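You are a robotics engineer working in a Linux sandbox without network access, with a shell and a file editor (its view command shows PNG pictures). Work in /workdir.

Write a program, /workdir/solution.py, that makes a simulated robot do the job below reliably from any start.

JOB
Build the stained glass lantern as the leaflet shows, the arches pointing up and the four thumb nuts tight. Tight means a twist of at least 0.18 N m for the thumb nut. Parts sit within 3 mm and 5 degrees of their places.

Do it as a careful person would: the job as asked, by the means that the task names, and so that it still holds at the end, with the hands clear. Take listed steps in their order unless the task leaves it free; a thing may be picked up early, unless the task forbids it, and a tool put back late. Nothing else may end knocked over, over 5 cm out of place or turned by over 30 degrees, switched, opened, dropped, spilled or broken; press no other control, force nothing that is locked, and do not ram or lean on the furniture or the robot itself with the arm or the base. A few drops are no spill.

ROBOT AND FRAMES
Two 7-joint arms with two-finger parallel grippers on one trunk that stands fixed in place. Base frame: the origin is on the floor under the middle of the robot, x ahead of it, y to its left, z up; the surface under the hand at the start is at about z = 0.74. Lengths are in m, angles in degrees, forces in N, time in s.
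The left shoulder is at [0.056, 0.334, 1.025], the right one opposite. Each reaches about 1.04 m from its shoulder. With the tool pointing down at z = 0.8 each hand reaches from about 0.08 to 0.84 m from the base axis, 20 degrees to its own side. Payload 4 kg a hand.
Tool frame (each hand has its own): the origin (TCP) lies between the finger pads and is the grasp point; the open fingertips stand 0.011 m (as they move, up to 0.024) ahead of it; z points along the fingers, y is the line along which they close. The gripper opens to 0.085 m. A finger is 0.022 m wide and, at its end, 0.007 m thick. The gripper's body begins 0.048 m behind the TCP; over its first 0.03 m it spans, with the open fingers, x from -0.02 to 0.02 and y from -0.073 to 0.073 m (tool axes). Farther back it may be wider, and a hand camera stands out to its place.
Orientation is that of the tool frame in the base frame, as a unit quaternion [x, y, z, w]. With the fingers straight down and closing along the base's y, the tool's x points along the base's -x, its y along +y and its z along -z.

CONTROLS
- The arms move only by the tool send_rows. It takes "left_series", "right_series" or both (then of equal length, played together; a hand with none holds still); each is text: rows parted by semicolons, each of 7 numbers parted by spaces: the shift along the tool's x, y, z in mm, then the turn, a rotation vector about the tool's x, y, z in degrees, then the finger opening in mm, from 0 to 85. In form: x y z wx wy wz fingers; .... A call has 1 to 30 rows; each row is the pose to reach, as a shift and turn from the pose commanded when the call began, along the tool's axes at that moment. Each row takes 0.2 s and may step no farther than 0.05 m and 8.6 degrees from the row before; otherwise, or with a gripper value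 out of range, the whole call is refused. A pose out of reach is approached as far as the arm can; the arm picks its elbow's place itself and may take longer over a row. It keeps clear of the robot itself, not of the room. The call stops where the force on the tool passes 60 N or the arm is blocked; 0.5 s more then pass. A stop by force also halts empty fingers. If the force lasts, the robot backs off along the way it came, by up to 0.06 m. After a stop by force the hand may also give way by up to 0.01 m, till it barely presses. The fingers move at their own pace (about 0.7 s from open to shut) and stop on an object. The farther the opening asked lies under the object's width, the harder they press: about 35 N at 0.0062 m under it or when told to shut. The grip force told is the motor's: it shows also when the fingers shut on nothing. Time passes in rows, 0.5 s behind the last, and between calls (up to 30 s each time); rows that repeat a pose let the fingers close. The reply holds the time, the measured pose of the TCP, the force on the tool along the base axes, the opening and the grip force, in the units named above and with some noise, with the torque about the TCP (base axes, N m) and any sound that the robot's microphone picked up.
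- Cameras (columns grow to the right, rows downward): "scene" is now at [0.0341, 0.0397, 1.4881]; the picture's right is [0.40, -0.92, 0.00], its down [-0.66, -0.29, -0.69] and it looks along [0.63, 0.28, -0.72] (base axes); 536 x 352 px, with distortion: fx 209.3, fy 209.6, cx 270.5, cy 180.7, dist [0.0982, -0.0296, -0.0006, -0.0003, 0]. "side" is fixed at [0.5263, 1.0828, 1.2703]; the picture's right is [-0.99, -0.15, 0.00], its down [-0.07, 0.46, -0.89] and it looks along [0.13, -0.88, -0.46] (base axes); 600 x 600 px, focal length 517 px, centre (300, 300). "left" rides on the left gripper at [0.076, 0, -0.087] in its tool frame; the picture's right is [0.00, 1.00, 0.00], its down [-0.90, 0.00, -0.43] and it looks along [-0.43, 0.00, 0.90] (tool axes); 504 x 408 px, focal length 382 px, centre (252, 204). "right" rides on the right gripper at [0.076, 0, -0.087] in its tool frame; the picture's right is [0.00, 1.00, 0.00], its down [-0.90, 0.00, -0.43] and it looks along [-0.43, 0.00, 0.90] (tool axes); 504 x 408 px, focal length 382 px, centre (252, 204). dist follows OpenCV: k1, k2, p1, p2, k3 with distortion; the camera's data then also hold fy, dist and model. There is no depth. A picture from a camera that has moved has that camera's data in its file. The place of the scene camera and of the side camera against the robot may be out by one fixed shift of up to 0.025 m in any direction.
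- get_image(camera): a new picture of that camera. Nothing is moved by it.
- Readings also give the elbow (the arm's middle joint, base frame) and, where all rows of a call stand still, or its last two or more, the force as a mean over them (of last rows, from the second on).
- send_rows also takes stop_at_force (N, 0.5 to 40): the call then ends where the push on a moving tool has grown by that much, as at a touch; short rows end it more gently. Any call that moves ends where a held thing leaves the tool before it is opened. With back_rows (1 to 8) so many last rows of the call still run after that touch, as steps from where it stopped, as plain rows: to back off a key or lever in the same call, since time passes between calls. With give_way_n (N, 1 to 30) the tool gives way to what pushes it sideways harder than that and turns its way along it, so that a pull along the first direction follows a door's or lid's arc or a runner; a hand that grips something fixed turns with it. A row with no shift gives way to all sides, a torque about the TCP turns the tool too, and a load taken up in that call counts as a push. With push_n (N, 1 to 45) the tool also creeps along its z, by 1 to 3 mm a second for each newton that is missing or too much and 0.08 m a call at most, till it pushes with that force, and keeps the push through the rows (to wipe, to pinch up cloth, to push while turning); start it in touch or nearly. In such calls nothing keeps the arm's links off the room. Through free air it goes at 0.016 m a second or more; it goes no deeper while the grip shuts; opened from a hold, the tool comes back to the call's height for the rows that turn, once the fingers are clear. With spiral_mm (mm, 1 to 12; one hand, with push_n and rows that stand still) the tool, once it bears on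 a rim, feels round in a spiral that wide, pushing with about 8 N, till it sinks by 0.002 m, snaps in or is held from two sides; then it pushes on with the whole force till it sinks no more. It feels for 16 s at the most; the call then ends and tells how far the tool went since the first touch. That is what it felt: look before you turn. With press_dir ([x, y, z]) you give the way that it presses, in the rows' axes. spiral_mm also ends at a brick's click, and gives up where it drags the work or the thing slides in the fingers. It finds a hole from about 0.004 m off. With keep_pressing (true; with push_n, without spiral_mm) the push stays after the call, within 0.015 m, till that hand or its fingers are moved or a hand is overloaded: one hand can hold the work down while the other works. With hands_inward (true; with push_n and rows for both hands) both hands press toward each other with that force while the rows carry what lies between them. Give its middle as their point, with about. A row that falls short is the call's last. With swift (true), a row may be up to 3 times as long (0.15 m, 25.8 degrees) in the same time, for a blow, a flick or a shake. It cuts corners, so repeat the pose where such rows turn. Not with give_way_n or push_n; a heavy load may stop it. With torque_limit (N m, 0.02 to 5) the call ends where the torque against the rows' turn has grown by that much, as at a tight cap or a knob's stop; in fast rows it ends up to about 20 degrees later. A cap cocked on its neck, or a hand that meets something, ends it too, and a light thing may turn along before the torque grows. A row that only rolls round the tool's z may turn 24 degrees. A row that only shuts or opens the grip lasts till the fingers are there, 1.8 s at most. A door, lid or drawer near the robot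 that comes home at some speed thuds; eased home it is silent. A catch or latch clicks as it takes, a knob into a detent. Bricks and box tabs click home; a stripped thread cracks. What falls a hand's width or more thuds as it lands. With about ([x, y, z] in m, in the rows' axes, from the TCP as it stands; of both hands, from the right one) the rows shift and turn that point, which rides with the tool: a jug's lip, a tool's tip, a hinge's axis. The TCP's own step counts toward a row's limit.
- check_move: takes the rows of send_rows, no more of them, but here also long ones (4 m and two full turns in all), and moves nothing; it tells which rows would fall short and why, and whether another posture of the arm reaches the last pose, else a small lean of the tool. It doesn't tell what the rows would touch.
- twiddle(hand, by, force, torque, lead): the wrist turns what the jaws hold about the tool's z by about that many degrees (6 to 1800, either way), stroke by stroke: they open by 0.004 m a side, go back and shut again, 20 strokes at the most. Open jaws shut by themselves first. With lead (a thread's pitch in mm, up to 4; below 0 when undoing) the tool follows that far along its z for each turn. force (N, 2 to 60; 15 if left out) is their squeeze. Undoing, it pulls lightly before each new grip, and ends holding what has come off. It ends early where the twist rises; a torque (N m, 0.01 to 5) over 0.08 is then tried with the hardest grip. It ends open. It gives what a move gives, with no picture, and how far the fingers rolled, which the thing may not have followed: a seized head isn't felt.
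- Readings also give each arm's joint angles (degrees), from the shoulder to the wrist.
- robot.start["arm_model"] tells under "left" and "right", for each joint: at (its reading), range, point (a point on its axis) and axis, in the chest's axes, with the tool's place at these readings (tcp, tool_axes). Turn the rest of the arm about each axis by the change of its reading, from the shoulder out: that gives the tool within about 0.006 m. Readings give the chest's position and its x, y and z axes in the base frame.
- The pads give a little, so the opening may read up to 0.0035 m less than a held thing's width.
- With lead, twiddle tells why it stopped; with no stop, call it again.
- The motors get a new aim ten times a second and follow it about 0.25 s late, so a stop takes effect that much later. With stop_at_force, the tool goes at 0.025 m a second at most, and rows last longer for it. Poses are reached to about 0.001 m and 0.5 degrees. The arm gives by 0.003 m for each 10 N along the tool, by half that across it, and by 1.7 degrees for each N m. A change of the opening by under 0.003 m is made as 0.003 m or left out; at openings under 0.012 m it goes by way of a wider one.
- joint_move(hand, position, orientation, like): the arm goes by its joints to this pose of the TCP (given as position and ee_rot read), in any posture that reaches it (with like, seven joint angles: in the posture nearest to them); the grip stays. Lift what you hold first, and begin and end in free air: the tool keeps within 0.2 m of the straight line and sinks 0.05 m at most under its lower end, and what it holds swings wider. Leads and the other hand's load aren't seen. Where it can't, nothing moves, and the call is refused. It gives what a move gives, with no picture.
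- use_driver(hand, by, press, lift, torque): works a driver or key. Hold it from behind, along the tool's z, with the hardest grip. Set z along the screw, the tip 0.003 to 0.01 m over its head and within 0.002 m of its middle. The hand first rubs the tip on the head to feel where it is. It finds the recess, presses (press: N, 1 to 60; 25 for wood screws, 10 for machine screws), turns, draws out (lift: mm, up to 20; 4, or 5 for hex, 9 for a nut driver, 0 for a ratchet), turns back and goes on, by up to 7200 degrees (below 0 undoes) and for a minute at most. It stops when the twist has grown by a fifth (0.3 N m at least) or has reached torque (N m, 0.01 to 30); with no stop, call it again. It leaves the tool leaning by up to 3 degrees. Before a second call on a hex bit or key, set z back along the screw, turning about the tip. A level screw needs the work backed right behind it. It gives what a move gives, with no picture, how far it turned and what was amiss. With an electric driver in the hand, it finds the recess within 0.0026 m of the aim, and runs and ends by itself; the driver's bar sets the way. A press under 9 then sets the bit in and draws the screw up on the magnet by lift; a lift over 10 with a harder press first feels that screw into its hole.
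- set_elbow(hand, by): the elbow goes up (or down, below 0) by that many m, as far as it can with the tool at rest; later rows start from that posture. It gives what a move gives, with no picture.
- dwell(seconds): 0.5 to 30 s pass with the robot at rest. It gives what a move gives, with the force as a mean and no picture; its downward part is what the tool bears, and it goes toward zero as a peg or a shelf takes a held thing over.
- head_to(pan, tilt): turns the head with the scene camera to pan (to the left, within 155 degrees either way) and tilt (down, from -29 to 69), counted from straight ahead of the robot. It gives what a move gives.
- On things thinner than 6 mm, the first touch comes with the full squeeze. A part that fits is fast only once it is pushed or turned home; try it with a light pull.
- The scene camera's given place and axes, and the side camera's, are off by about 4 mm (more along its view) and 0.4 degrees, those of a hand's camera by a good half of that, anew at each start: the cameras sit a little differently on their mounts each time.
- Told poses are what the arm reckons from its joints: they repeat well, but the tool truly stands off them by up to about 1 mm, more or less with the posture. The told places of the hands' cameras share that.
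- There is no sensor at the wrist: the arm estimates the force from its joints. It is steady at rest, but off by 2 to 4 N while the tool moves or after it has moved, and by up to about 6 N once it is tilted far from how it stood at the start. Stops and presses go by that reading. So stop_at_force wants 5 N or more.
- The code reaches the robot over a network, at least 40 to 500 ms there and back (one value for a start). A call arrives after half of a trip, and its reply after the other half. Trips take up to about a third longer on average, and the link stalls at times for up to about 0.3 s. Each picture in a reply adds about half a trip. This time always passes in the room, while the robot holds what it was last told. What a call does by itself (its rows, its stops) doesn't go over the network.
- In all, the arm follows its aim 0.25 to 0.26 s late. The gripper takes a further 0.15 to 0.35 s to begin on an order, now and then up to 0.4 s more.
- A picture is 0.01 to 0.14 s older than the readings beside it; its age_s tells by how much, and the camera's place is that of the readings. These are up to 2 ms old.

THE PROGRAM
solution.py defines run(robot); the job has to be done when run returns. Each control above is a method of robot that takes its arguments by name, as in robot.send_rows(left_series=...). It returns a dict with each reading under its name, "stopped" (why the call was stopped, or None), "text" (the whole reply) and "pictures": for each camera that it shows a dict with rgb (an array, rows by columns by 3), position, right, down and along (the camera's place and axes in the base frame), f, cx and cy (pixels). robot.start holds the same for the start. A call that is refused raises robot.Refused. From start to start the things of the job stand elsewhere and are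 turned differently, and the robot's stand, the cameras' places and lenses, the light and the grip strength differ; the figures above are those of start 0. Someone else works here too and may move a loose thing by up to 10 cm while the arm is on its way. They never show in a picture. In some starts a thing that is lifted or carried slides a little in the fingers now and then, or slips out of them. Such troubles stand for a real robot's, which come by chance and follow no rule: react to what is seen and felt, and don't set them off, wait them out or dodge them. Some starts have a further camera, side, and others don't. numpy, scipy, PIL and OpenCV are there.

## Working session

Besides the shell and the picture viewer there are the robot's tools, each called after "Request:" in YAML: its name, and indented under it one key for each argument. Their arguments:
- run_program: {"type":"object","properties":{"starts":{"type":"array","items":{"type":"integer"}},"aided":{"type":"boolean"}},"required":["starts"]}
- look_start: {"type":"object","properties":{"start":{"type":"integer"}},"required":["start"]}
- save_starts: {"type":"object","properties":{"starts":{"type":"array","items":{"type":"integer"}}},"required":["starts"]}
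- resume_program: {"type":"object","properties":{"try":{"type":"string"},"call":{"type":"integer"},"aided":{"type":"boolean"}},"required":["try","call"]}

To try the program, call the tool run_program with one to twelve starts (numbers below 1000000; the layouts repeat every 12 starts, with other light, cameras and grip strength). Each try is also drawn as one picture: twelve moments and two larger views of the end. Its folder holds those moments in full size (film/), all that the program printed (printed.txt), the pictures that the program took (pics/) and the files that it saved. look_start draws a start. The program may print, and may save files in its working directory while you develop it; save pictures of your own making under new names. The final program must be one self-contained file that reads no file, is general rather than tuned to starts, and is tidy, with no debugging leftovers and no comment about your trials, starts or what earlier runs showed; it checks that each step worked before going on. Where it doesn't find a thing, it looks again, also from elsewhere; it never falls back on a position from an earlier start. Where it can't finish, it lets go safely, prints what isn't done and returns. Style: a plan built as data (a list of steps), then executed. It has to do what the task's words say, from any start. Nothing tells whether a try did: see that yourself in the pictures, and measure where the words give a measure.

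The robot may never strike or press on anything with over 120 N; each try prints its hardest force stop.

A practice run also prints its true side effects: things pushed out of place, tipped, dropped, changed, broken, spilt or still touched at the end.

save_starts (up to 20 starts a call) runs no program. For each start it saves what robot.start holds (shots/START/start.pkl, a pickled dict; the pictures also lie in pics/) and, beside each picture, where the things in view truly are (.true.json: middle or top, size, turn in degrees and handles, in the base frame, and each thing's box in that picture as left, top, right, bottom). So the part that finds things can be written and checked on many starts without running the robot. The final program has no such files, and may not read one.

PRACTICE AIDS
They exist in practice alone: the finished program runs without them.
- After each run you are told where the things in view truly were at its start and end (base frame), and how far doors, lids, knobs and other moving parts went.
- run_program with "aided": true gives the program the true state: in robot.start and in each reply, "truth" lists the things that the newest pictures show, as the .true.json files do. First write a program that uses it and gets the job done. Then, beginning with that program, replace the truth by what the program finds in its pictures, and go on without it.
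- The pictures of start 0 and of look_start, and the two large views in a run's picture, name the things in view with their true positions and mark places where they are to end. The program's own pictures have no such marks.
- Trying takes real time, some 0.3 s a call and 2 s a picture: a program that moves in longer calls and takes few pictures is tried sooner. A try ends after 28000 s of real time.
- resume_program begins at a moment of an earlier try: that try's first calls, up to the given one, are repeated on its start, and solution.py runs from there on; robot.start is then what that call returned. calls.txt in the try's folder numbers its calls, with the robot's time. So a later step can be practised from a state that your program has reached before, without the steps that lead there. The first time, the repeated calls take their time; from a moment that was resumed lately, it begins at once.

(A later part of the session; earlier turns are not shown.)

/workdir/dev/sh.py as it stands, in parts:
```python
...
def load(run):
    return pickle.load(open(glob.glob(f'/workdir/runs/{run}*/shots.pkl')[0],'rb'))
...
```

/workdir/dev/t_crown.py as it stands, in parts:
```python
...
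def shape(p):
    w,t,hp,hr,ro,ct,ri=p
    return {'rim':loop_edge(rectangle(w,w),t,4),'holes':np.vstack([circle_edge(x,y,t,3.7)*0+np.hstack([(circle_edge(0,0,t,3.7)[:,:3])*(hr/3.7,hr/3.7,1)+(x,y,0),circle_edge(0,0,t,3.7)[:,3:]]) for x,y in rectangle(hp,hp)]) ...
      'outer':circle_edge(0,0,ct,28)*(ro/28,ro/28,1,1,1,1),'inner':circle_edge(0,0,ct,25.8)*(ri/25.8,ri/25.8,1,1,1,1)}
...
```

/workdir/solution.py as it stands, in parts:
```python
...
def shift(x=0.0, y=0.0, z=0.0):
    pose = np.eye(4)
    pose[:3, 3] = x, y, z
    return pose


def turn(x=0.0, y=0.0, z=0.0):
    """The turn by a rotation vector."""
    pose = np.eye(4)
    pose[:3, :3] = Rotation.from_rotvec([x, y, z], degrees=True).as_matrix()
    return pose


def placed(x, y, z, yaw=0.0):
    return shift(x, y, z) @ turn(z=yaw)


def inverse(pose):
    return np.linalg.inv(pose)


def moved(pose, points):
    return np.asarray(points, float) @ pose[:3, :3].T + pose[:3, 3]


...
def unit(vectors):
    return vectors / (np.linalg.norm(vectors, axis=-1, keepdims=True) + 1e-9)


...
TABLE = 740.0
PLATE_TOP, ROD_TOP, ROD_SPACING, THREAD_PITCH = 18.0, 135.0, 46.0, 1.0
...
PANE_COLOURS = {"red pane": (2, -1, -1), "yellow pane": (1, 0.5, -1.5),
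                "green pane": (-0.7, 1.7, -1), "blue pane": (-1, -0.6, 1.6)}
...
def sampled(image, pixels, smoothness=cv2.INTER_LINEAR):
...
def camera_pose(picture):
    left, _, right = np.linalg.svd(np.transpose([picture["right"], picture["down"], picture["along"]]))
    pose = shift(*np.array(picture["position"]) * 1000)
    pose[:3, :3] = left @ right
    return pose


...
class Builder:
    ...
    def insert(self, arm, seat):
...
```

Request:
run_program:
  starts: [120,121,122,123,124,125,126,127,128,129,130,131]
  aided: false

```text
start 120: the program ran to its end; ended at 1465 s after 546 calls; force stops 0; side effects: none; picture: runs/026_start120/film.png
truly, at the start (base frame, m): lantern base middle [0.647, 0.197, 0.807], turned -2.0 degrees; corner post middle [0.44, 0.192, 0.801], turned -74.0 degrees; corner post middle [0.458, 0.128, 0.801], turned -74.0 degrees; corner post middle [0.504, 0.21, 0.801], turned -74.0 degrees; corner post middle [0.522, 0.146, 0.801], turned -74.0 degrees; candle middle [0.838, 0.111, 0.765], turned -135.0 degrees; blue pane middle [0.739, 0.372, 0.798], turned -89.0 degrees; red pane middle [0.635, 0.37, 0.798], turned -89.0 degrees; green pane middle [0.791, 0.372, 0.798], turned -89.0 degrees; yellow pane middle [0.687, 0.371, 0.798], turned -89.0 degrees; crown plate middle [0.516, 0.487, 0.749], turned 42.0 degrees; lantern roof middle [0.43, -0.003, 0.775], turned 76.0 degrees; thumb nut middle [0.617, -0.135, 0.754], turned -166.0 degrees; thumb nut middle [0.692, -0.001, 0.754], turned -74.0 degrees; thumb nut middle [0.565, -0.113, 0.754], turned 105.0 degrees; thumb nut middle [0.567, -0.192, 0.754], turned -144.0 degrees
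truly, at the end (base frame, m): lantern base middle [0.647, 0.197, 0.807], turned -2.0 degrees; corner post middle [0.6, 0.153, 0.808], turned -92.0 degrees; corner post middle [0.692, 0.15, 0.808], turned -92.0 degrees; corner post middle [0.695, 0.242, 0.808], turned -92.0 degrees; corner post middle [0.603, 0.245, 0.808], turned -91.0 degrees; candle middle [0.648, 0.197, 0.783], turned -123.0 degrees; blue pane middle [0.646, 0.152, 0.81], turned 178.0 degrees; red pane middle [0.693, 0.195, 0.81], turned 88.0 degrees; green pane middle [0.649, 0.243, 0.81], turned 178.0 degrees; yellow pane middle [0.602, 0.199, 0.81], turned 88.0 degrees; crown plate middle [0.647, 0.197, 0.872], turned -2.0 degrees; lantern roof middle [0.647, 0.197, 0.908], turned 105.0 degrees; thumb nut middle [0.695, 0.242, 0.881], turned -134.0 degrees; thumb nut middle [0.692, 0.15, 0.881], turned -77.0 degrees; thumb nut middle [0.6, 0.153, 0.881], turned 135.0 degrees; thumb nut middle [0.603, 0.245, 0.881], turned -120.0 degrees
Trying to mount a thumb nut: the thumb nut is not where it was.
The lantern is built.

start 121: the program ran to its end; ended at 1528 s after 599 calls; force stops 0; side effects: none; picture: runs/026_start121/film.png
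truly, at the start (base frame, m): lantern base middle [0.558, 0.102, 0.807], turned -53.0 degrees; corner post middle [0.519, -0.073, 0.801], turned -84.0 degrees; corner post middle [0.526, -0.139, 0.801], turned -84.0 degrees; corner post middle [0.585, -0.066, 0.801], turned -84.0 degrees; corner post middle [0.591, -0.132, 0.801], turned -84.0 degrees; candle middle [0.883, -0.065, 0.765], turned -90.0 degrees; blue pane middle [0.662, 0.268, 0.798], turned -91.0 degrees; red pane middle [0.558, 0.269, 0.798], turned -91.0 degrees; green pane middle [0.714, 0.267, 0.798], turned -91.0 degrees; yellow pane middle [0.61, 0.268, 0.798], turned -91.0 degrees; crown plate middle [0.586, 0.454, 0.749], turned -65.0 degrees; lantern roof middle [0.601, -0.238, 0.775], turned 71.0 degrees; thumb nut middle [0.702, -0.076, 0.754], turned -20.0 degrees; thumb nut middle [0.707, -0.248, 0.754], turned -116.0 degrees; thumb nut middle [0.698, 0.145, 0.754], turned -106.0 degrees; thumb nut middle [0.821, -0.09, 0.754], turned -29.0 degrees
truly, at the end (base frame, m): lantern base middle [0.558, 0.102, 0.807], turned -53.0 degrees; corner post middle [0.494, 0.111, 0.808], turned -53.0 degrees; corner post middle [0.622, 0.092, 0.808], turned -53.0 degrees; corner post middle [0.549, 0.037, 0.808], turned -143.0 degrees; corner post middle [0.567, 0.166, 0.808], turned -53.0 degrees; candle middle [0.559, 0.102, 0.783], turned -158.0 degrees; blue pane middle [0.522, 0.074, 0.81], turned -53.0 degrees; red pane middle [0.586, 0.065, 0.81], turned 37.0 degrees; green pane middle [0.595, 0.129, 0.81], turned -53.0 degrees; yellow pane middle [0.531, 0.138, 0.81], turned 37.0 degrees; crown plate middle [0.558, 0.103, 0.872], turned -143.0 degrees; lantern roof middle [0.558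, 0.103, 0.908], turned 93.0 degrees; thumb nut middle [0.549, 0.038, 0.881], turned -20.0 degrees; thumb nut middle [0.622, 0.093, 0.881], turned -77.0 degrees; thumb nut middle [0.494, 0.111, 0.881], turned -124.0 degrees; thumb nut middle [0.567, 0.166, 0.881], turned 27.0 degrees
Trying to mount a thumb nut: the right arm was stopped: stopped in row 4 (right hand): the held thing left the tool; the commanded pose is now the measured one.
The lantern is built.

start 122: the program ran to its end; ended at 1634 s after 573 calls; force stops 0; side effects: none; picture: runs/026_start122/film.png
truly, at the start (base frame, m): lantern base middle [0.602, 0.211, 0.807], turned 10.0 degrees; corner post middle [0.54, 0.058, 0.801], turned -73.0 degrees; corner post middle [0.559, -0.005, 0.801], turned -73.0 degrees; corner post middle [0.603, 0.077, 0.801], turned -73.0 degrees; corner post middle [0.622, 0.014, 0.801], turned -73.0 degrees; candle middle [0.763, -0.012, 0.765], turned -76.0 degrees; blue pane middle [0.654, 0.367, 0.798], turned -91.0 degrees; red pane middle [0.55, 0.369, 0.798], turned -91.0 degrees; green pane middle [0.706, 0.366, 0.798], turned -91.0 degrees; yellow pane middle [0.602, 0.368, 0.798], turned -91.0 degrees; crown plate middle [0.612, 0.505, 0.749], turned 171.0 degrees; lantern roof middle [0.752, 0.189, 0.775], turned -179.0 degrees; thumb nut middle [0.742, 0.086, 0.754], turned 73.0 degrees; thumb nut middle [0.871, -0.04, 0.754], turned 23.0 degrees; thumb nut middle [0.488, 0.314, 0.754], turned -11.0 degrees; thumb nut middle [0.532, -0.181, 0.754], turned 180.0 degrees
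truly, at the end (base frame, m): lantern base middle [0.602, 0.211, 0.807], turned 9.0 degrees; corner post middle [0.565, 0.159, 0.808], turned 9.0 degrees; corner post middle [0.64, 0.265, 0.808], turned 9.0 degrees; corner post middle [0.655, 0.174, 0.808], turned -81.0 degrees; corner post middle [0.549, 0.25, 0.808], turned 9.0 degrees; candle middle [0.603, 0.212, 0.783], turned -97.0 degrees; blue pane middle [0.61, 0.166, 0.81], turned -171.0 degrees; red pane middle [0.648, 0.219, 0.81], turned 100.0 degrees; green pane middle [0.595, 0.257, 0.81], turned -171.0 degrees; yellow pane middle [0.557, 0.204, 0.81], turned 100.0 degrees; crown plate middle [0.603, 0.212, 0.872], turned 100.0 degrees; lantern roof middle [0.602, 0.212, 0.908], turned -169.0 degrees; thumb nut middle [0.64, 0.265, 0.881], turned 90.0 degrees; thumb nut middle [0.549, 0.25, 0.881], turned 0.0 degrees; thumb nut middle [0.564, 0.159, 0.881], turned -19.0 degrees; thumb nut middle [0.655, 0.174, 0.881], turned -165.0 degrees
The lantern is built.

start 123: the program ran to its end; ended at 1674 s after 559 calls; force stops 0; side effects: none; picture: runs/026_start123/film.png
truly, at the start (base frame, m): lantern base middle [0.601, 0.153, 0.807], turned -147.0 degrees; corner post middle [0.561, 0.0, 0.801], turned -104.0 degrees; corner post middle [0.545, -0.064, 0.801], turned -104.0 degrees; corner post middle [0.625, -0.015, 0.801], turned -104.0 degrees; corner post middle [0.609, -0.079, 0.801], turned -104.0 degrees; candle middle [0.914, -0.114, 0.765], turned -38.0 degrees; blue pane middle [0.703, 0.315, 0.798], turned -90.0 degrees; red pane middle [0.599, 0.315, 0.798], turned -90.0 degrees; green pane middle [0.755, 0.315, 0.798], turned -90.0 degrees;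 yellow pane middle [0.651, 0.315, 0.798], turned -90.0 degrees; crown plate middle [0.545, 0.503, 0.749], turned -20.0 degrees; lantern roof middle [0.805, 0.133, 0.775], turned -171.0 degrees; thumb nut middle [0.671, -0.16, 0.754], turned -98.0 degrees; thumb nut middle [0.763, -0.001, 0.754], turned 145.0 degrees; thumb nut middle [0.724, -0.21, 0.754], turned 94.0 degrees; thumb nut middle [0.596, -0.269, 0.754], turned 161.0 degrees
truly, at the end (base frame, m): lantern base middle [0.6, 0.152, 0.807], turned -148.0 degrees; corner post middle [0.616, 0.215, 0.808], turned -58.0 degrees; corner post middle [0.538, 0.167, 0.808], turned -148.0 degrees; corner post middle [0.586, 0.088, 0.808], turned -149.0 degrees; corner post middle [0.664, 0.137, 0.808], turned -148.0 degrees; candle middle [0.6, 0.151, 0.783], turned 9.0 degrees; blue pane middle [0.577, 0.19, 0.81], turned 31.0 degrees; red pane middle [0.562, 0.127, 0.81], turned -58.0 degrees; green pane middle [0.625, 0.112, 0.81], turned 32.0 degrees; yellow pane middle [0.64, 0.175, 0.81], turned -59.0 degrees; crown plate middle [0.6, 0.152, 0.872], turned -59.0 degrees; lantern roof middle [0.6, 0.152, 0.908], turned -170.0 degrees; thumb nut middle [0.537, 0.167, 0.881], turned -88.0 degrees; thumb nut middle [0.616, 0.215, 0.881], turned -119.0 degrees; thumb nut middle [0.664, 0.136, 0.881], turned 127.0 degrees; thumb nut middle [0.585, 0.088, 0.881], turned -173.0 degrees
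The lantern is built.

start 124: the program ran to its end; ended at 1384 s after 516 calls; force stops 0; side effects: none; picture: runs/026_start124/film.png
truly, at the start (base frame, m): lantern base middle [0.512, 0.059, 0.807], turned -77.0 degrees; corner post middle [0.636, -0.045, 0.801], turned -91.0 degrees; corner post middle [0.635, -0.111, 0.801], turned -91.0 degrees; corner post middle [0.702, -0.046, 0.801], turned -91.0 degrees; corner post middle [0.701, -0.112, 0.801], turned -91.0 degrees; candle middle [0.528, -0.124, 0.765], turned -164.0 degrees; blue pane middle [0.622, 0.251, 0.798], turned -68.0 degrees; red pane middle [0.526, 0.212, 0.798], turned -68.0 degrees; green pane middle [0.67, 0.271, 0.798], turned -68.0 degrees; yellow pane middle [0.574, 0.232, 0.798], turned -68.0 degrees; crown plate middle [0.794, 0.312, 0.749], turned -82.0 degrees; lantern roof middle [0.804, -0.033, 0.775], turned 109.0 degrees; thumb nut middle [0.493, -0.236, 0.754], turned 108.0 degrees; thumb nut middle [0.665, -0.179, 0.754], turned 149.0 degrees; thumb nut middle [0.63, 0.125, 0.754], turned -108.0 degrees; thumb nut middle [0.593, -0.289, 0.754], turned -15.0 degrees
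truly, at the end (base frame, m): lantern base middle [0.512, 0.059, 0.807], turned -77.0 degrees; corner post middle [0.458, 0.094, 0.808], turned -77.0 degrees; corner post middle [0.478, 0.004, 0.808], turned -167.0 degrees; corner post middle [0.568, 0.024, 0.808], turned -77.0 degrees; corner post middle [0.547, 0.115, 0.808], turned -77.0 degrees; candle middle [0.513, 0.059, 0.783], turned 160.0 degrees; blue pane middle [0.469, 0.049, 0.81], turned -77.0 degrees; red pane middle [0.523, 0.014, 0.81], turned 13.0 degrees; green pane middle [0.558, 0.07, 0.81], turned -77.0 degrees; yellow pane middle [0.502, 0.104, 0.81], turned 13.0 degrees; crown plate middle [0.512, 0.059, 0.872], turned -77.0 degrees; lantern roof middle [0.513, 0.059, 0.908], turned 137.0 degrees; thumb nut middle [0.478, 0.004, 0.881], turned 123.0 degrees; thumb nut middle [0.568, 0.025, 0.881], turned 132.0 degrees; thumb nut middle [0.458, 0.094, 0.881], turned -180.0 degrees; thumb nut middle [0.547, 0.114, 0.881], turned 14.0 degrees
The lantern is built.

start 125: the program ran to its end; ended at 1540 s after 525 calls; force stops 0; side effects: none; picture: runs/026_start125/film.png
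truly, at the start (base frame, m): lantern base middle [0.728, 0.154, 0.807], turned 5.0 degrees; corner post middle [0.636, 0.019, 0.801], turned -81.0 degrees; corner post middle [0.646, -0.046, 0.801], turned -81.0 degrees; corner post middle [0.701, 0.029, 0.801], turned -81.0 degrees; corner post middle [0.711, -0.036, 0.801], turned -81.0 degrees; candle middle [0.561, 0.084, 0.765], turned 58.0 degrees; blue pane middle [0.718, 0.317, 0.798], turned -97.0 degrees; red pane middle [0.615, 0.329, 0.798], turned -97.0 degrees; green pane middle [0.77, 0.311, 0.798], turned -97.0 degrees; yellow pane middle [0.666, 0.323, 0.798], turned -97.0 degrees; crown plate middle [0.806, 0.481, 0.749], turned -107.0 degrees; lantern roof middle [0.881, -0.035, 0.775], turned -163.0 degrees; thumb nut middle [0.444, -0.052, 0.754], turned 3.0 degrees; thumb nut middle [0.377, -0.051, 0.754], turned -56.0 degrees; thumb nut middle [0.525, -0.144, 0.754], turned 66.0 degrees; thumb nut middle [0.453, 0.063, 0.754], turned -128.0 degrees
truly, at the end (base frame, m): lantern base middle [0.669, 0.165, 0.807], turned 6.0 degrees; corner post middle [0.629, 0.115, 0.808], turned -84.0 degrees; corner post middle [0.721, 0.125, 0.808], turned -84.0 degrees; corner post middle [0.71, 0.216, 0.808], turned -84.0 degrees; corner post middle [0.619, 0.206, 0.808], turned -84.0 degrees; candle middle [0.67, 0.166, 0.783], turned 94.0 degrees; blue pane middle [0.675, 0.12, 0.81], turned -174.0 degrees; red pane middle [0.715, 0.171, 0.81], turned 97.0 degrees; green pane middle [0.665, 0.211, 0.81], turned -174.0 degrees; yellow pane middle [0.624, 0.161, 0.81], turned 96.0 degrees; crown plate middle [0.67, 0.166, 0.872], turned -174.0 degrees; lantern roof middle [0.67, 0.166, 0.908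], turned -126.0 degrees; thumb nut middle [0.71, 0.217, 0.881], turned 53.0 degrees; thumb nut middle [0.72, 0.125, 0.881], turned -47.0 degrees; thumb nut middle [0.618, 0.206, 0.881], turned 90.0 degrees; thumb nut middle [0.629, 0.115, 0.881], turned -110.0 degrees
The lantern is built.

start 126: the program ran to its end; ended at 1487 s after 581 calls; force stops 0; side effects: none; picture: runs/026_start126/film.png
truly, at the start (base frame, m): lantern base middle [0.658, 0.055, 0.807], turned 175.0 degrees; corner post middle [0.604, -0.07, 0.801], turned -92.0 degrees; corner post middle [0.602, -0.136, 0.801], turned -92.0 degrees; corner post middle [0.67, -0.072, 0.801], turned -92.0 degrees; corner post middle [0.668, -0.138, 0.801], turned -92.0 degrees; candle middle [0.812, -0.047, 0.765], turned -27.0 degrees; blue pane middle [0.664, 0.232, 0.798], turned -87.0 degrees; red pane middle [0.56, 0.227, 0.798], turned -87.0 degrees; green pane middle [0.716, 0.234, 0.798], turned -87.0 degrees; yellow pane middle [0.612, 0.229, 0.798], turned -87.0 degrees; crown plate middle [0.847, 0.398, 0.749], turned 179.0 degrees; lantern roof middle [0.859, -0.144, 0.775], turned 167.0 degrees; thumb nut middle [0.74, -0.221, 0.754], turned -23.0 degrees; thumb nut middle [0.51, -0.134, 0.754], turned 98.0 degrees; thumb nut middle [0.993, -0.201, 0.754], turned -20.0 degrees; thumb nut middle [0.759, -0.145, 0.754], turned 60.0 degrees
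truly, at the end (base frame, m): lantern base middle [0.625, 0.07, 0.807], turned 176.0 degrees; corner post middle [0.674, 0.113, 0.808], turned -94.0 degrees; corner post middle [0.582, 0.119, 0.808], turned -94.0 degrees; corner post middle [0.576, 0.027, 0.808], turned -94.0 degrees; corner post middle [0.668, 0.021, 0.808], turned -94.0 degrees; candle middle [0.625, 0.07, 0.783], turned -31.0 degrees; blue pane middle [0.628, 0.116, 0.81], turned -4.0 degrees; red pane middle [0.579, 0.073, 0.81], turned -94.0 degrees; green pane middle [0.623, 0.024, 0.81], turned -4.0 degrees; yellow pane middle [0.671, 0.067, 0.81], turned -94.0 degrees; crown plate middle [0.624, 0.07, 0.872], turned 176.0 degrees; lantern roof middle [0.624, 0.07, 0.908], turned -167.0 degrees; thumb nut middle [0.582, 0.119, 0.881], turned -56.0 degrees; thumb nut middle [0.673, 0.113, 0.881], turned 119.0 degrees; thumb nut middle [0.667, 0.021, 0.881], turned 68.0 degrees; thumb nut middle [0.576, 0.027, 0.881], turned 61.0 degrees
The lantern is built.

start 127: the program ran to its end; ended at 1491 s after 554 calls; force stops 0; side effects: none; picture: runs/026_start127/film.png
truly, at the start (base frame, m): lantern base middle [0.675, 0.168, 0.807], turned -87.0 degrees; corner post middle [0.621, 0.025, 0.801], turned -107.0 degrees; corner post middle [0.602, -0.038, 0.801], turned -107.0 degrees; corner post middle [0.684, 0.006, 0.801], turned -107.0 degrees; corner post middle [0.665, -0.057, 0.801], turned -107.0 degrees; candle middle [0.774, -0.032, 0.765], turned 148.0 degrees; blue pane middle [0.683, 0.336, 0.798], turned -80.0 degrees; red pane middle [0.581, 0.318, 0.798], turned -80.0 degrees; green pane middle [0.734, 0.345, 0.798], turned -80.0 degrees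; yellow pane middle [0.632, 0.327, 0.798], turned -80.0 degrees; crown plate middle [0.743, 0.524, 0.749], turned -131.0 degrees; lantern roof middle [0.826, 0.168, 0.775], turned -18.0 degrees; thumb nut middle [0.544, 0.214, 0.754], turned 13.0 degrees; thumb nut middle [0.572, -0.121, 0.754], turned -103.0 degrees; thumb nut middle [0.537, -0.059, 0.754], turned -64.0 degrees; thumb nut middle [0.457, 0.092, 0.754], turned -146.0 degrees
truly, at the end (base frame, m): lantern base middle [0.675, 0.168, 0.807], turned -87.0 degrees; corner post middle [0.627, 0.212, 0.808], turned -87.0 degrees; corner post middle [0.632, 0.12, 0.808], turned -87.0 degrees; corner post middle [0.724, 0.125, 0.808], turned -87.0 degrees; corner post middle [0.719, 0.216, 0.808], turned -88.0 degrees; candle middle [0.676, 0.168, 0.783], turned 179.0 degrees; blue pane middle [0.629, 0.166, 0.81], turned -87.0 degrees; red pane middle [0.678, 0.122, 0.81], turned 3.0 degrees; green pane middle [0.721, 0.17, 0.81], turned -87.0 degrees; yellow pane middle [0.673, 0.214, 0.81], turned 3.0 degrees; crown plate middle [0.675, 0.168, 0.872], turned -177.0 degrees; lantern roof middle [0.676, 0.168, 0.908], turned -29.0 degrees; thumb nut middle [0.632, 0.12, 0.881], turned -56.0 degrees; thumb nut middle [0.719, 0.216, 0.881], turned -69.0 degrees; thumb nut middle [0.723, 0.124, 0.881], turned -59.0 degrees; thumb nut middle [0.627, 0.212, 0.881], turned -128.0 degrees
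Trying to find the front of the base: the base is not where it was.
Trying to mount a crown plate: the crown plate is not where it was.
The lantern is built.

start 128: the program ran to its end; ended at 1892 s after 657 calls; force stops 0; side effects: none; picture: runs/026_start128/film.png
truly, at the start (base frame, m): lantern base middle [0.652, 0.002, 0.807], turned 164.0 degrees; corner post middle [0.613, -0.126, 0.801], turned -88.0 degrees; corner post middle [0.615, -0.192, 0.801], turned -88.0 degrees; corner post middle [0.679, -0.124, 0.801], turned -88.0 degrees; corner post middle [0.68, -0.19, 0.801], turned -88.0 degrees; candle middle [0.745, -0.14, 0.765], turned 20.0 degrees; blue pane middle [0.718, 0.158, 0.798], turned -88.0 degrees; red pane middle [0.614, 0.154, 0.798], turned -88.0 degrees; green pane middle [0.77, 0.16, 0.798], turned -88.0 degrees; yellow pane middle [0.666, 0.156, 0.798], turned -88.0 degrees; crown plate middle [0.74, 0.341, 0.749], turned -86.0 degrees; lantern roof middle [0.719, -0.341, 0.775], turned -172.0 degrees; thumb nut middle [0.489, 0.075, 0.754], turned -96.0 degrees; thumb nut middle [0.434, -0.228, 0.754], turned -64.0 degrees; thumb nut middle [0.905, -0.303, 0.754], turned 98.0 degrees; thumb nut middle [0.51, -0.187, 0.754], turned 126.0 degrees
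truly, at the end (base frame, m): lantern base middle [0.587, 0.004, 0.807], turned 161.0 degrees; corner post middle [0.645, 0.032, 0.808], turned -109.0 degrees; corner post middle [0.558, 0.063, 0.808], turned -19.0 degrees; corner post middle [0.528, -0.024, 0.808], turned -19.0 degrees; corner post middle [0.615, -0.055, 0.808], turned -19.0 degrees; candle middle [0.587, 0.004, 0.783], turned 1.0 degrees; blue pane middle [0.601, 0.048, 0.81], turned -19.0 degrees; red pane middle [0.543, 0.019, 0.81], turned -109.0 degrees; green pane middle [0.571, -0.04, 0.81], turned -19.0 degrees; yellow pane middle [0.631, -0.011, 0.81], turned -109.0 degrees; crown plate middle [0.586, 0.004, 0.872], turned -109.0 degrees; lantern roof middle [0.586, 0.004, 0.908], turned -145.0 degrees; thumb nut middle [0.528, -0.025, 0.881], turned -46.0 degrees; thumb nut middle [0.645, 0.032, 0.881], turned -58.0 degrees; thumb nut middle [0.615, -0.055, 0.881], turned 177.0 degrees; thumb nut middle [0.558, 0.062, 0.881], turned 169.0 degrees
Trying to bring the base within reach: the base did not follow the hand.
Trying to mount a crown plate: the crown plate is not where it was.
The lantern is built.

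start 129: the program ran to its end; ended at 1371 s after 537 calls; force stops 0; side effects: none; picture: runs/026_start129/film.png
truly, at the start (base frame, m): lantern base middle [0.596, 0.057, 0.807], turned -89.0 degrees; corner post middle [0.441, -0.079, 0.801], turned -94.0 degrees; corner post middle [0.437, -0.145, 0.801], turned -94.0 degrees; corner post middle [0.507, -0.084, 0.801], turned -94.0 degrees; corner post middle [0.502, -0.149, 0.801], turned -94.0 degrees; candle middle [0.727, -0.162, 0.765], turned 49.0 degrees; blue pane middle [0.702, 0.219, 0.798], turned -92.0 degrees; red pane middle [0.598, 0.223, 0.798], turned -92.0 degrees; green pane middle [0.754, 0.217, 0.798], turned -92.0 degrees; yellow pane middle [0.65, 0.221, 0.798], turned -92.0 degrees; crown plate middle [0.424, 0.259, 0.749], turned -114.0 degrees; lantern roof middle [0.678, -0.287, 0.775], turned -49.0 degrees; thumb nut middle [0.81, -0.088, 0.754], turned 167.0 degrees; thumb nut middle [0.487, -0.22, 0.754], turned -119.0 degrees; thumb nut middle [0.669, -0.068, 0.754], turned 134.0 degrees; thumb nut middle [0.649, -0.13, 0.754], turned -122.0 degrees
truly, at the end (base frame, m): lantern base middle [0.596, 0.057, 0.807], turned -89.0 degrees; corner post middle [0.55, 0.103, 0.808], turned -90.0 degrees; corner post middle [0.551, 0.011, 0.808], turned -89.0 degrees; corner post middle [0.643, 0.012, 0.808], turned -89.0 degrees; corner post middle [0.642, 0.104, 0.808], turned -89.0 degrees; candle middle [0.596, 0.058, 0.783], turned 140.0 degrees; blue pane middle [0.551, 0.057, 0.81], turned -89.0 degrees; red pane middle [0.597, 0.011, 0.81], turned 1.0 degrees; green pane middle [0.643, 0.057, 0.81], turned -89.0 degrees; yellow pane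 middle [0.596, 0.103, 0.81], turned 1.0 degrees; crown plate middle [0.596, 0.057, 0.872], turned -89.0 degrees; lantern roof middle [0.596, 0.057, 0.908], turned -18.0 degrees; thumb nut middle [0.642, 0.104, 0.881], turned -103.0 degrees; thumb nut middle [0.55, 0.103, 0.881], turned -148.0 degrees; thumb nut middle [0.551, 0.011, 0.881], turned -148.0 degrees; thumb nut middle [0.643, 0.012, 0.881], turned -147.0 degrees
The lantern is built.

start 130: the program ran to its end; ended at 1654 s after 600 calls; force stops 0; side effects: none; picture: runs/026_start130/film.png
truly, at the start (base frame, m): lantern base middle [0.548, 0.075, 0.807], turned 93.0 degrees; corner post middle [0.516, -0.066, 0.801], turned -111.0 degrees; corner post middle [0.492, -0.128, 0.801], turned -111.0 degrees; corner post middle [0.577, -0.09, 0.801], turned -111.0 degrees; corner post middle [0.553, -0.152, 0.801], turned -111.0 degrees; candle middle [0.705, -0.071, 0.765], turned 178.0 degrees; blue pane middle [0.653, 0.215, 0.798], turned -90.0 degrees; red pane middle [0.549, 0.215, 0.798], turned -90.0 degrees; green pane middle [0.705, 0.215, 0.798], turned -90.0 degrees; yellow pane middle [0.601, 0.215, 0.798], turned -90.0 degrees; crown plate middle [0.546, 0.413, 0.749], turned -156.0 degrees; lantern roof middle [0.821, 0.011, 0.775], turned -64.0 degrees; thumb nut middle [0.708, -0.244, 0.754], turned -61.0 degrees; thumb nut middle [0.58, -0.292, 0.754], turned 143.0 degrees; thumb nut middle [0.882, -0.123, 0.754], turned 153.0 degrees; thumb nut middle [0.694, 0.027, 0.754], turned 66.0 degrees
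truly, at the end (base frame, m): lantern base middle [0.548, 0.075, 0.807], turned 93.0 degrees; corner post middle [0.595, 0.031, 0.808], turned -87.0 degrees; corner post middle [0.591, 0.123, 0.808], turned -88.0 degrees; corner post middle [0.5, 0.119, 0.808], turned -87.0 degrees; corner post middle [0.503, 0.027, 0.808], turned -88.0 degrees; candle middle [0.548, 0.075, 0.783], turned 136.0 degrees; blue pane middle [0.593, 0.076, 0.81], turned -88.0 degrees; red pane middle [0.546, 0.121, 0.81], turned 2.0 degrees; green pane middle [0.502, 0.073, 0.81], turned -87.0 degrees; yellow pane middle [0.549, 0.029, 0.81], turned 2.0 degrees; crown plate middle [0.548, 0.075, 0.872], turned -177.0 degrees; lantern roof middle [0.548, 0.076, 0.908], turned -61.0 degrees; thumb nut middle [0.499, 0.119, 0.881], turned -79.0 degrees; thumb nut middle [0.591, 0.123, 0.881], turned -180.0 degrees; thumb nut middle [0.503, 0.027, 0.881], turned -141.0 degrees; thumb nut middle [0.595, 0.031, 0.881], turned 61.0 degrees
The lantern is built.

start 131: the program ran to its end; ended at 1678 s after 595 calls; force stops 0; side effects: none; picture: runs/026_start131/film.png
truly, at the start (base frame, m): lantern base middle [0.652, 0.144, 0.807], turned -75.0 degrees; corner post middle [0.564, -0.017, 0.801], turned -94.0 degrees; corner post middle [0.56, -0.083, 0.801], turned -94.0 degrees; corner post middle [0.63, -0.021, 0.801], turned -94.0 degrees; corner post middle [0.626, -0.087, 0.801], turned -94.0 degrees; candle middle [0.526, -0.164, 0.765], turned -106.0 degrees; blue pane middle [0.666, 0.324, 0.798], turned -86.0 degrees; red pane middle [0.562, 0.317, 0.798], turned -86.0 degrees; green pane middle [0.717, 0.328, 0.798], turned -86.0 degrees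; yellow pane middle [0.614, 0.321, 0.798], turned -86.0 degrees; crown plate middle [0.503, 0.483, 0.749], turned -3.0 degrees; lantern roof middle [0.805, 0.019, 0.775], turned 160.0 degrees; thumb nut middle [0.905, -0.057, 0.754], turned 24.0 degrees; thumb nut middle [0.498, 0.1, 0.754], turned 31.0 degrees; thumb nut middle [0.659, -0.151, 0.754], turned 108.0 degrees; thumb nut middle [0.741, -0.148, 0.754], turned 15.0 degrees
truly, at the end (base frame, m): lantern base middle [0.654, 0.143, 0.807], turned -77.0 degrees; corner post middle [0.6, 0.177, 0.808], turned -76.0 degrees; corner post middle [0.62, 0.088, 0.808], turned -76.0 degrees; corner post middle [0.71, 0.108, 0.808], turned -78.0 degrees; corner post middle [0.689, 0.198, 0.808], turned -79.0 degrees; candle middle [0.655, 0.143, 0.783], turned -35.0 degrees; blue pane middle [0.61, 0.133, 0.81], turned -77.0 degrees; red pane middle [0.665, 0.098, 0.81], turned 13.0 degrees; green pane middle [0.7, 0.153, 0.81], turned -77.0 degrees; yellow pane middle [0.645, 0.187, 0.81], turned 13.0 degrees; crown plate middle [0.655, 0.143, 0.872], turned -77.0 degrees; lantern roof middle [0.655, 0.143, 0.908], turned 173.0 degrees; thumb nut middle [0.689, 0.198, 0.881], turned 148.0 degrees; thumb nut middle [0.599, 0.177, 0.881], turned 49.0 degrees; thumb nut middle [0.62, 0.088, 0.881], turned 128.0 degrees; thumb nut middle [0.71, 0.108, 0.881], turned -144.0 degrees
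Trying to tell the panes apart: the pane rack has moved.
Trying to mount a thumb nut: the base is not where it was.
The lantern is built.
```

```bash
cd /workdir && ls runs/026_start131 runs/026_start131/film; ls runs/026_start131/pics | wc -l; cat runs/026_start131/printed.txt | cut -c1-300 | head; sed -n 1,5p runs/026_start131/calls.txt | cut -c1-250; grep -c -i "torque" runs/026_start131/calls.txt; grep -i torque runs/026_start131/calls.txt | sed -n 8,16p | cut -c1-300; cat dev/arches.py
```

```text
runs/026_start131:
calls.txt
film
film.png
pics
printed.txt
solution.py

runs/026_start131/film:
00_0s.png
01_58s.png
02_119s.png
03_180s.png
04_262s.png
05_374s.png
06_576s.png
07_798s.png
08_998s.png
09_1171s.png
10_1443s.png
11_1678s.png
318
Trying to tell the panes apart: the pane rack has moved.
Trying to mount a thumb nut: the base is not where it was.
The lantern is built.
1 6.7 s send_rows
2 7.8 s send_rows
3 8.1 s get_image
4 8.6 s get_image
5 10.1 s send_rows
0
# rectified views of each pane (world up = picture up), best view over the run: in the lantern if seen there, else in the rack
exec(open('/workdir/dev/ov.py').read().split("if __name__")[0])
rows=[]
for dd in sorted(glob.glob(f'/workdir/runs/{sys.argv[1]}*')):
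    S=pickle.load(open(dd+'/shots.pkl','rb')); best={}
    g=np.mgrid[104:0:-1,-39:39].astype(float); 
    for s in S:
        P=[x for x in s['things'] if x[1] in PANE_COLOURS and not x[3]]
        if not P: continue
        v,T=getview(s); base=[t for t in T if t.kind is BASE][0]
        for t in T:
            if t.name not in PANE_COLOURS or t is v.load or lean_of(t.pose)>8 and lean_of(t.pose)<172: continue
            pose=t.pose if lean_of(t.pose)<90 else upside_down(t).pose
            f=unit(moved(inverse(pose),v.eye)-(0,0,52))[1]
            pts=moved(pose,np.dstack([g[1],0*g[0]+2.1*np.sign(f),g[0]]))
            sh=v.shows(pts[::8,::8].reshape(-1,3),T,t).mean(); q=abs(f)*sh**3
            key=t.name,norm(t.place[:2]-base.place[:2])<55
            if q>best.get(key,(0.02,))[0]: best[key]=q,np.uint8(255*(sampled(v.rgb,v.pixels(pts))[:,:,::-1]/255)**.7)
    r=np.hstack([np.pad(best.get((n,k),(0,np.zeros((104,78,3),np.uint8)))[1],((1,1),(1,1),(0,0))) for k in (False,True) for n in PANE_COLOURS]); cv2.putText(r,dd[-3:],(2,12),0,.4,(0,255,255)); rows.append(r)
if len(rows)%2: rows.append(rows[0]*0)
cv2.imwrite('/workdir/v/m.png',np.hstack([np.vstack(rows[:len(rows)//2]),np.vstack(rows[len(rows)//2:])]))
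```

View /workdir/runs/026_start131/film.png

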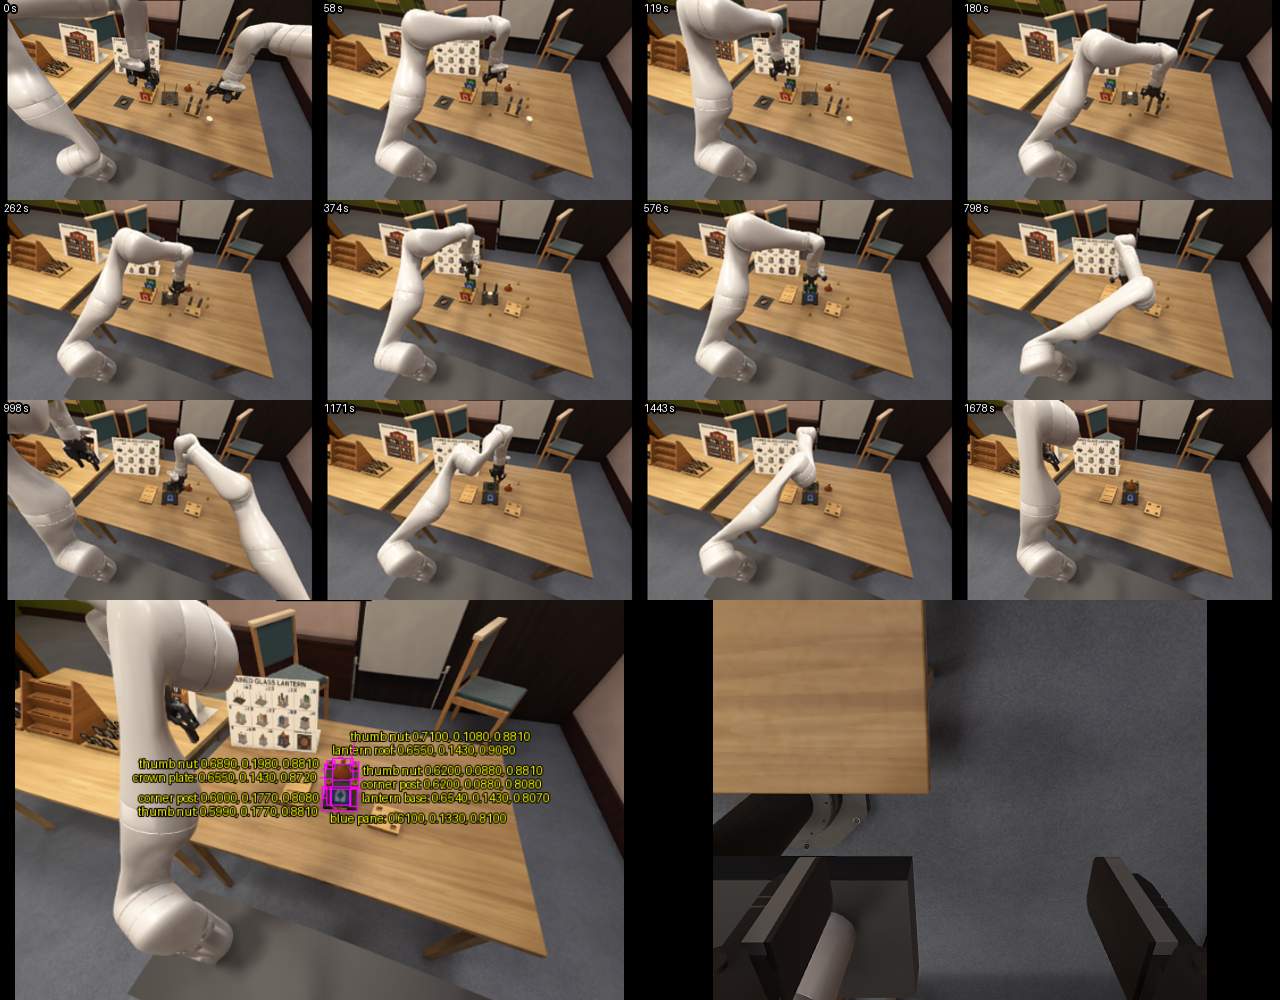

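```bash
cd /workdir && ls runs/026_start131/pics | sed -n '1,6p;300,318p'; cat runs/026_start131/pics/$(ls runs/026_start131/pics | grep json | tail -1) | head -40
cat > dev/ends026.py <<'EOF'
# true end poses of batch 026: base; posts; candle; blue, red, green, yellow; crown; roof; nuts
E={
120:"647 197 807 -2;600 153 808 -92;692 150 808 -92;695 242 808 -92;603 245 808 -91;648 197 783 0;646 152 810 178;693 195 810 88;649 243 810 178;602 199 810 88;647 197 872 -2;647 197 908 0;695 242 881 0;692 150 881 0;600 153 881 0;603 245 881 0",
121:"558 102 807 -53;494 111 808 -53;622 92 808 -53;549 37 808 -143;567 166 808 -53;559 102 783 0;522 74 810 -53;586 65 810 37;595 129 810 -53;531 138 810 37;558 103 872 -143;558 103 908 0;549 38 881 0;622 93 881 0;494 111 881 0;567 166 881 0",
122:"602 211 807 9;565 159 808 9;640 265 808 9;655 174 808 -81;549 250 808 9;603 212 783 0;610 166 810 -171;648 219 810 100;595 257 810 -171;557 204 810 100;603 212 872 100;602 212 908 0;640 265 881 0;549 250 881 0;564 159 881 0;655 174 881 0",
123:"600 152 807 -148;616 215 808 -58;538 167 808 -148;586 88 808 -149;664 137 808 -148;600 151 783 0;577 190 810 31;562 127 810 -58;625 112 810 32;640 175 810 -59;600 152 872 -59;600 152 908 0;537 167 881 0;616 215 881 0;664 136 881 0;585 88 881 0",
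124:"512 59 807 -77;458 94 808 -77;478 4 808 -167;568 24 808 -77;547 115 808 -77;513 59 783 0;469 49 810 -77;523 14 810 13;558 70 810 -77;502 104 810 13;512 59 872 -77;513 59 908 0;478 4 881 0;568 25 881 0;458 94 881 0;547 114 881 0",
125:"669 165 807 6;629 115 808 -84;721 125 808 -84;710 216 808 -84;619 206 808 -84;670 166 783 0;675 120 810 -174;715 171 810 97;665 211 810 -174;624 161 810 96;670 166 872 -174;670 166 908 0;710 217 881 0;720 125 881 0;618 206 881 0;629 115 881 0",
126:"625 70 807 176;674 113 808 -94;582 119 808 -94;576 27 808 -94;668 21 808 -94;625 70 783 0;628 116 810 -4;579 73 810 -94;623 24 810 -4;671 67 810 -94;624 70 872 176;624 70 908 0;582 119 881 0;673 113 881 0;667 21 881 0;576 27 881 0",
127:"675 168 807 -87;627 212 808 -87;632 120 808 -87;724 125 808 -87;719 216 808 -88;676 168 783 0;629 166 810 -87;678 122 810 3;721 170 810 -87;673 214 810 3;675 168 872 -177;676 168 908 0;632 120 881 0;719 216 881 0;723 124 881 0;627 212 881 0",
128:"587 4 807 161;645 32 808 -109;558 63 808 -19;528 -24 808 -19;615 -55 808 -19;587 4 783 0;601 48 810 -19;543 19 810 -109;571 -40 810 -19;631 -11 810 -109;586 4 872 -109;586 4 908 0;528 -25 881 0;645 32 881 0;615 -55 881 0;558 62 881 0",
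129:"596 57 807 -89;550 103 808 -90;551 11 808 -89;643 12 808 -89;642 104 808 -89;596 58 783 0;551 57 810 -89;597 11 810 1;643 57 810 -89;596 103 810 1;596 57 872 -89;596 57 908 0;642 104 881 0;550 103 881 0;551 11 881 0;643 12 881 0",
130:"548 75 807 93;595 31 808 -87;591 123 808 -88;500 119 808 -87;503 27 808 -88;548 75 783 0;593 76 810 -88;546 121 810 2;502 73 810 -87;549 29 810 2;548 75 872 -177;548 76 908 0;499 119 881 0;591 123 881 0;503 27 881 0;595 31 881 0",
131:"654 143 807 -77;600 177 808 -76;620 88 808 -76;710 108 808 -78;689 198 808 -79;655 143 783 0;610 133 810 -77;665 98 810 13;700 153 810 -77;645 187 810 13;655 143 872 -77;655 143 908 0;689 198 881 0;599 177 881 0;620 88 881 0;710 108 881 0"}
import numpy as np
E={k:np.array([[float(x) for x in r.split()] for r in v.split(';')]) for k,v in E.items()}
if __name__=='__main__':
  C=[(46,46),(46,-46),(-46,46),(-46,-46)]
  for k,a in E.items():
    b=a[0]; z=((a[1:,0]-b[0])+1j*(a[1:,1]-b[1]))*np.exp(-1j*np.radians(b[3]))
    want=[(C,808,0,90)]*4+[([(0,0)],783,0,0),([(0,-46)],810,0,180),([(46,0)],810,90,180),([(0,46)],810,0,180),([(-46,0)],810,90,180),([(0,0)],872,0,90),([(0,0)],908,0,0)]+[(C,881,0,0)]*4
    d=[np.hypot(min(abs(p-complex(*c)) for c in w[0]),r[2]-w[1]) for p,r,w in zip(z,a[1:],want)]
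    t=[abs((r[3]-b[3]-w[2]+w[3]/2)%w[3]-w[3]/2) for r,w in zip(a[1:],want) if w[3]]
    print(k,'worst place %.1f mm, worst turn %.0f deg'%(max(d),max(t)))
EOF
python3 dev/ends026.py
```

```text
000_left.json
000_left.png
000_right.json
000_right.png
000_scene.json
000_scene.png
583_left.png
585_left.json
585_left.png
630_left.json
630_left.png
632_left.json
632_left.png
634_left.json
634_left.png
640_left.json
640_left.png
643_left.json
643_left.png
645_left.json
645_left.png
647_left.json
647_left.png
653_left.json
653_left.png
{"position": [0.6515, 0.1398, 1.1466], "right": [-0.2966, -0.955, -0.0025], "down": [-0.9502, 0.2948, 0.1006], "along": [-0.0953, 0.0322, -0.9949], "f": 382.3, "cx": 252.0, "cy": 204.0, "age_s": 0.041}120 worst place 1.1 mm, worst turn 1 deg
121 worst place 1.0 mm, worst turn 0 deg
122 worst place 1.4 mm, worst turn 1 deg
123 worst place 1.7 mm, worst turn 1 deg
124 worst place 1.9 mm, worst turn 0 deg
125 worst place 1.7 mm, worst turn 1 deg
126 worst place 1.2 mm, worst turn 0 deg
127 worst place 1.0 mm, worst turn 1 deg
128 worst place 1.1 mm, worst turn 0 deg
129 worst place 1.3 mm, worst turn 1 deg
130 worst place 1.7 mm, worst turn 1 deg
131 worst place 1.6 mm, worst turn 2 deg
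```

```bash
cd /workdir && cat > dev/arches026.py <<'EOF'
import sys,glob,json,re
sys.path.insert(0,'/workdir/dev'); sys.path.insert(0,'/workdir')
from ends026 import E
from solution import *
rows=[]
g=np.mgrid[104:0:-1,-39:39].astype(float)
for k,a in E.items():
    base=placed(a[0,0],a[0,1],TABLE,a[0,3])
    files=sorted(glob.glob(f'/workdir/runs/026_start{k}/pics/*_left.json')+glob.glob(f'/workdir/runs/026_start{k}/pics/*_right.json'))
    row=[]
    for name,yaw in (('blue pane',0),('red pane',90),('green pane',180),('yellow pane',270)):
        pose=base@turn(z=yaw)@shift(0,-46,PLATE_TOP)
        pts=moved(pose,np.dstack([g[1],0*g[0]-2.1,g[0]])); best=(0,np.zeros((104,78,3),np.uint8))
        for f in files:
            j=json.load(open(f)); cam=camera_pose(j)
            facing=-unit(moved(inverse(pose),cam[:3,3])-(0,0,52))[1]
            loc=moved(inverse(cam),pts); px=loc[...,:2]/np.maximum(loc[...,2:],5)*j['f']+(j['cx']-.5,j['cy']-.5)
            if facing<.12 or px.min()<0 or px[...,0].max()>503 or px[...,1].max()>407: continue
            im=sampled(np.float32(cv2.imread(f[:-4]+'png')[:,:,::-1]),px)
            glass=im[24:80][:,np.r_[9:14,64:69]].reshape(-1,3)/(1.15,1,.85)
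            sc=unit(glass-glass.mean(1,keepdims=True))@unit(np.array(list(PANE_COLOURS.values()),float)).T
            share=np.mean((sc.argmax(1)==list(PANE_COLOURS).index(name))&(np.ptp(glass,axis=1)>.45*glass.max(1)))
            q=facing**.7*share**2
            if q>best[0]: best=q,np.uint8(255*(np.clip(im,0,255)[:,:,::-1]/255)**.7)
        row.append(np.pad(best[1],((1,1),(1,1),(0,0))))
    r=np.hstack(row); cv2.putText(r,str(k),(2,12),0,.4,(0,255,255)); rows.append(r)
m=np.hstack([np.vstack(rows[i::3]) for i in range(3)])
cv2.imwrite('/workdir/v/arches026.png',cv2.resize(m,None,fx=1.5,fy=1.5,interpolation=cv2.INTER_CUBIC))
EOF
OMP_NUM_THREADS=1 python3 dev/arches026.py; rm -rf __pycache__
```

```text
(no output)
```

View /workdir/v/arches026.png

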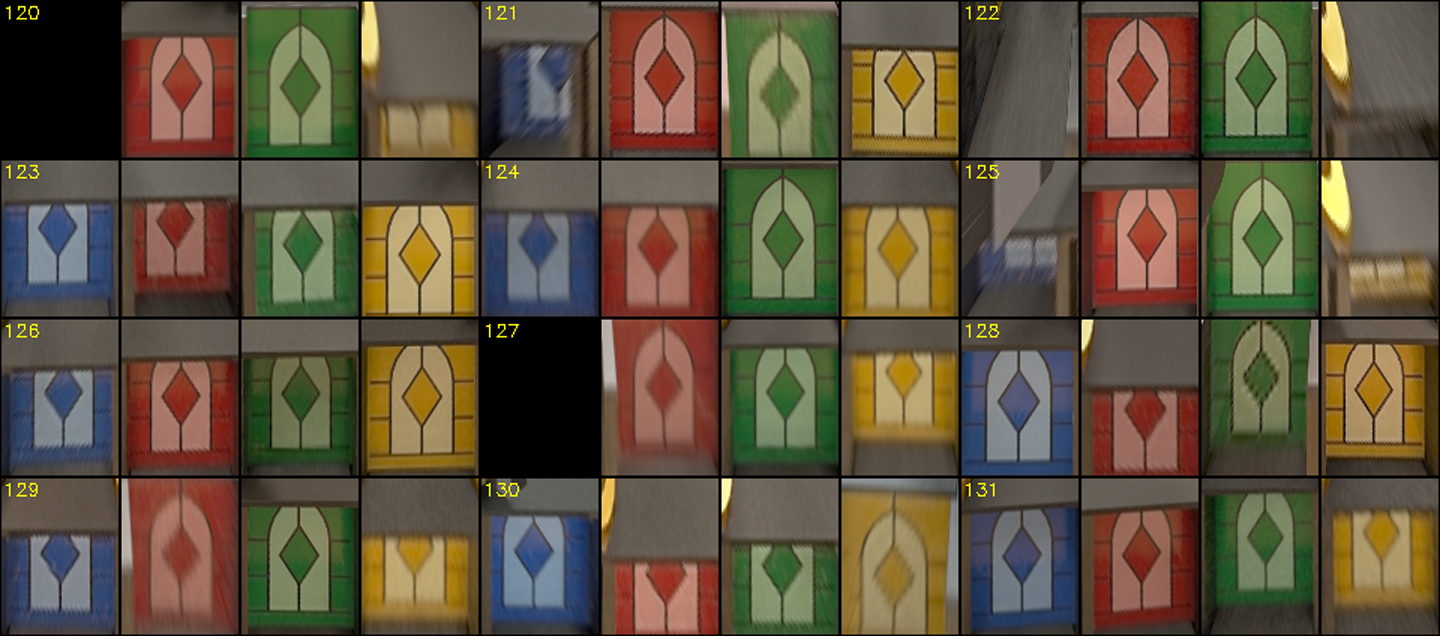

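```bash
cd /workdir && cat > dev/arches026b.py <<'EOF'
import sys,glob,json
sys.path.insert(0,'/workdir')
from solution import *
g=np.mgrid[104:0:-1,-39:39].astype(float)
R=[(120,'blue pane',739,372,-89),(122,'blue pane',654,367,-91),(122,'yellow pane',602,368,-91),(127,'blue pane',683,336,-80)]
row=[]
for k,name,x,y,yaw in R:
    best=(0,np.zeros((104,78,3),np.uint8))
    for f in sorted(glob.glob(f'/workdir/runs/026_start{k}/pics/*_left.json')+glob.glob(f'/workdir/runs/026_start{k}/pics/*_right.json')):
        j=json.load(open(f)); cam=camera_pose(j); pose=placed(x,y,746,yaw)
        facing=unit(moved(inverse(pose),cam[:3,3])-(0,0,52))[1]
        pts=moved(pose,np.dstack([g[1],0*g[0]+2.1*np.sign(facing),g[0]]))
        loc=moved(inverse(cam),pts); px=loc[...,:2]/np.maximum(loc[...,2:],5)*j['f']+(j['cx']-.5,j['cy']-.5)
        if abs(facing)<.12 or px.min()<0 or px[...,0].max()>503 or px[...,1].max()>407: continue
        im=sampled(np.float32(cv2.imread(f[:-4]+'png')[:,:,::-1]),px)
        glass=im[5:80][:,np.r_[9:14,64:69]].reshape(-1,3)/(1.15,1,.85)
        sc=unit(glass-glass.mean(1,keepdims=True))@unit(np.array(list(PANE_COLOURS.values()),float)).T
        share=np.mean((sc.argmax(1)==list(PANE_COLOURS).index(name))&(np.ptp(glass,axis=1)>(.7 if 'yel' in name else .45)*glass.max(1)))
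        q=abs(facing)**.7*share**2
        if q>best[0]: best=q,np.uint8(255*(np.clip(im,0,255)[:,:,::-1]/255)**.7)
    row.append(cv2.resize(best[1],(234,312),interpolation=cv2.INTER_CUBIC))
top=np.hstack(row); ends=[]
for k in (120,122,127):
    im=cv2.imread(sorted(glob.glob(f'/workdir/runs/026_start{k}/film/*.png'))[-1]); print(im.shape)
    h,w=im.shape[:2]; ends.append(cv2.resize(im[h//2-55:h//2+45,w//2-50:w//2+50],(312,312),interpolation=cv2.INTER_CUBIC))
cv2.imwrite('/workdir/v/arches026b.png',np.vstack([top,np.hstack(ends)]))
EOF
OMP_NUM_THREADS=1 python3 dev/arches026b.py; rm -rf __pycache__; cmp solution.py runs/026_start131/solution.py && echo "solution.py is the file that was tried"; grep -h . runs/026_start*/printed.txt | sort | uniq -c | cut -c1-200
```

```text
(400, 640, 3)
(400, 640, 3)
(400, 640, 3)
solution.py is the file that was tried
     12 The lantern is built.
      1 Trying to bring the base within reach: the base did not follow the hand.
      1 Trying to find the front of the base: the base is not where it was.
      2 Trying to mount a crown plate: the crown plate is not where it was.
      1 Trying to mount a thumb nut: the base is not where it was.
      1 Trying to mount a thumb nut: the right arm was stopped: stopped in row 4 (right hand): the held thing left the tool; the commanded pose is now the measured one.
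      1 Trying to mount a thumb nut: the thumb nut is not where it was.
      1 Trying to tell the panes apart: the pane rack has moved.
```

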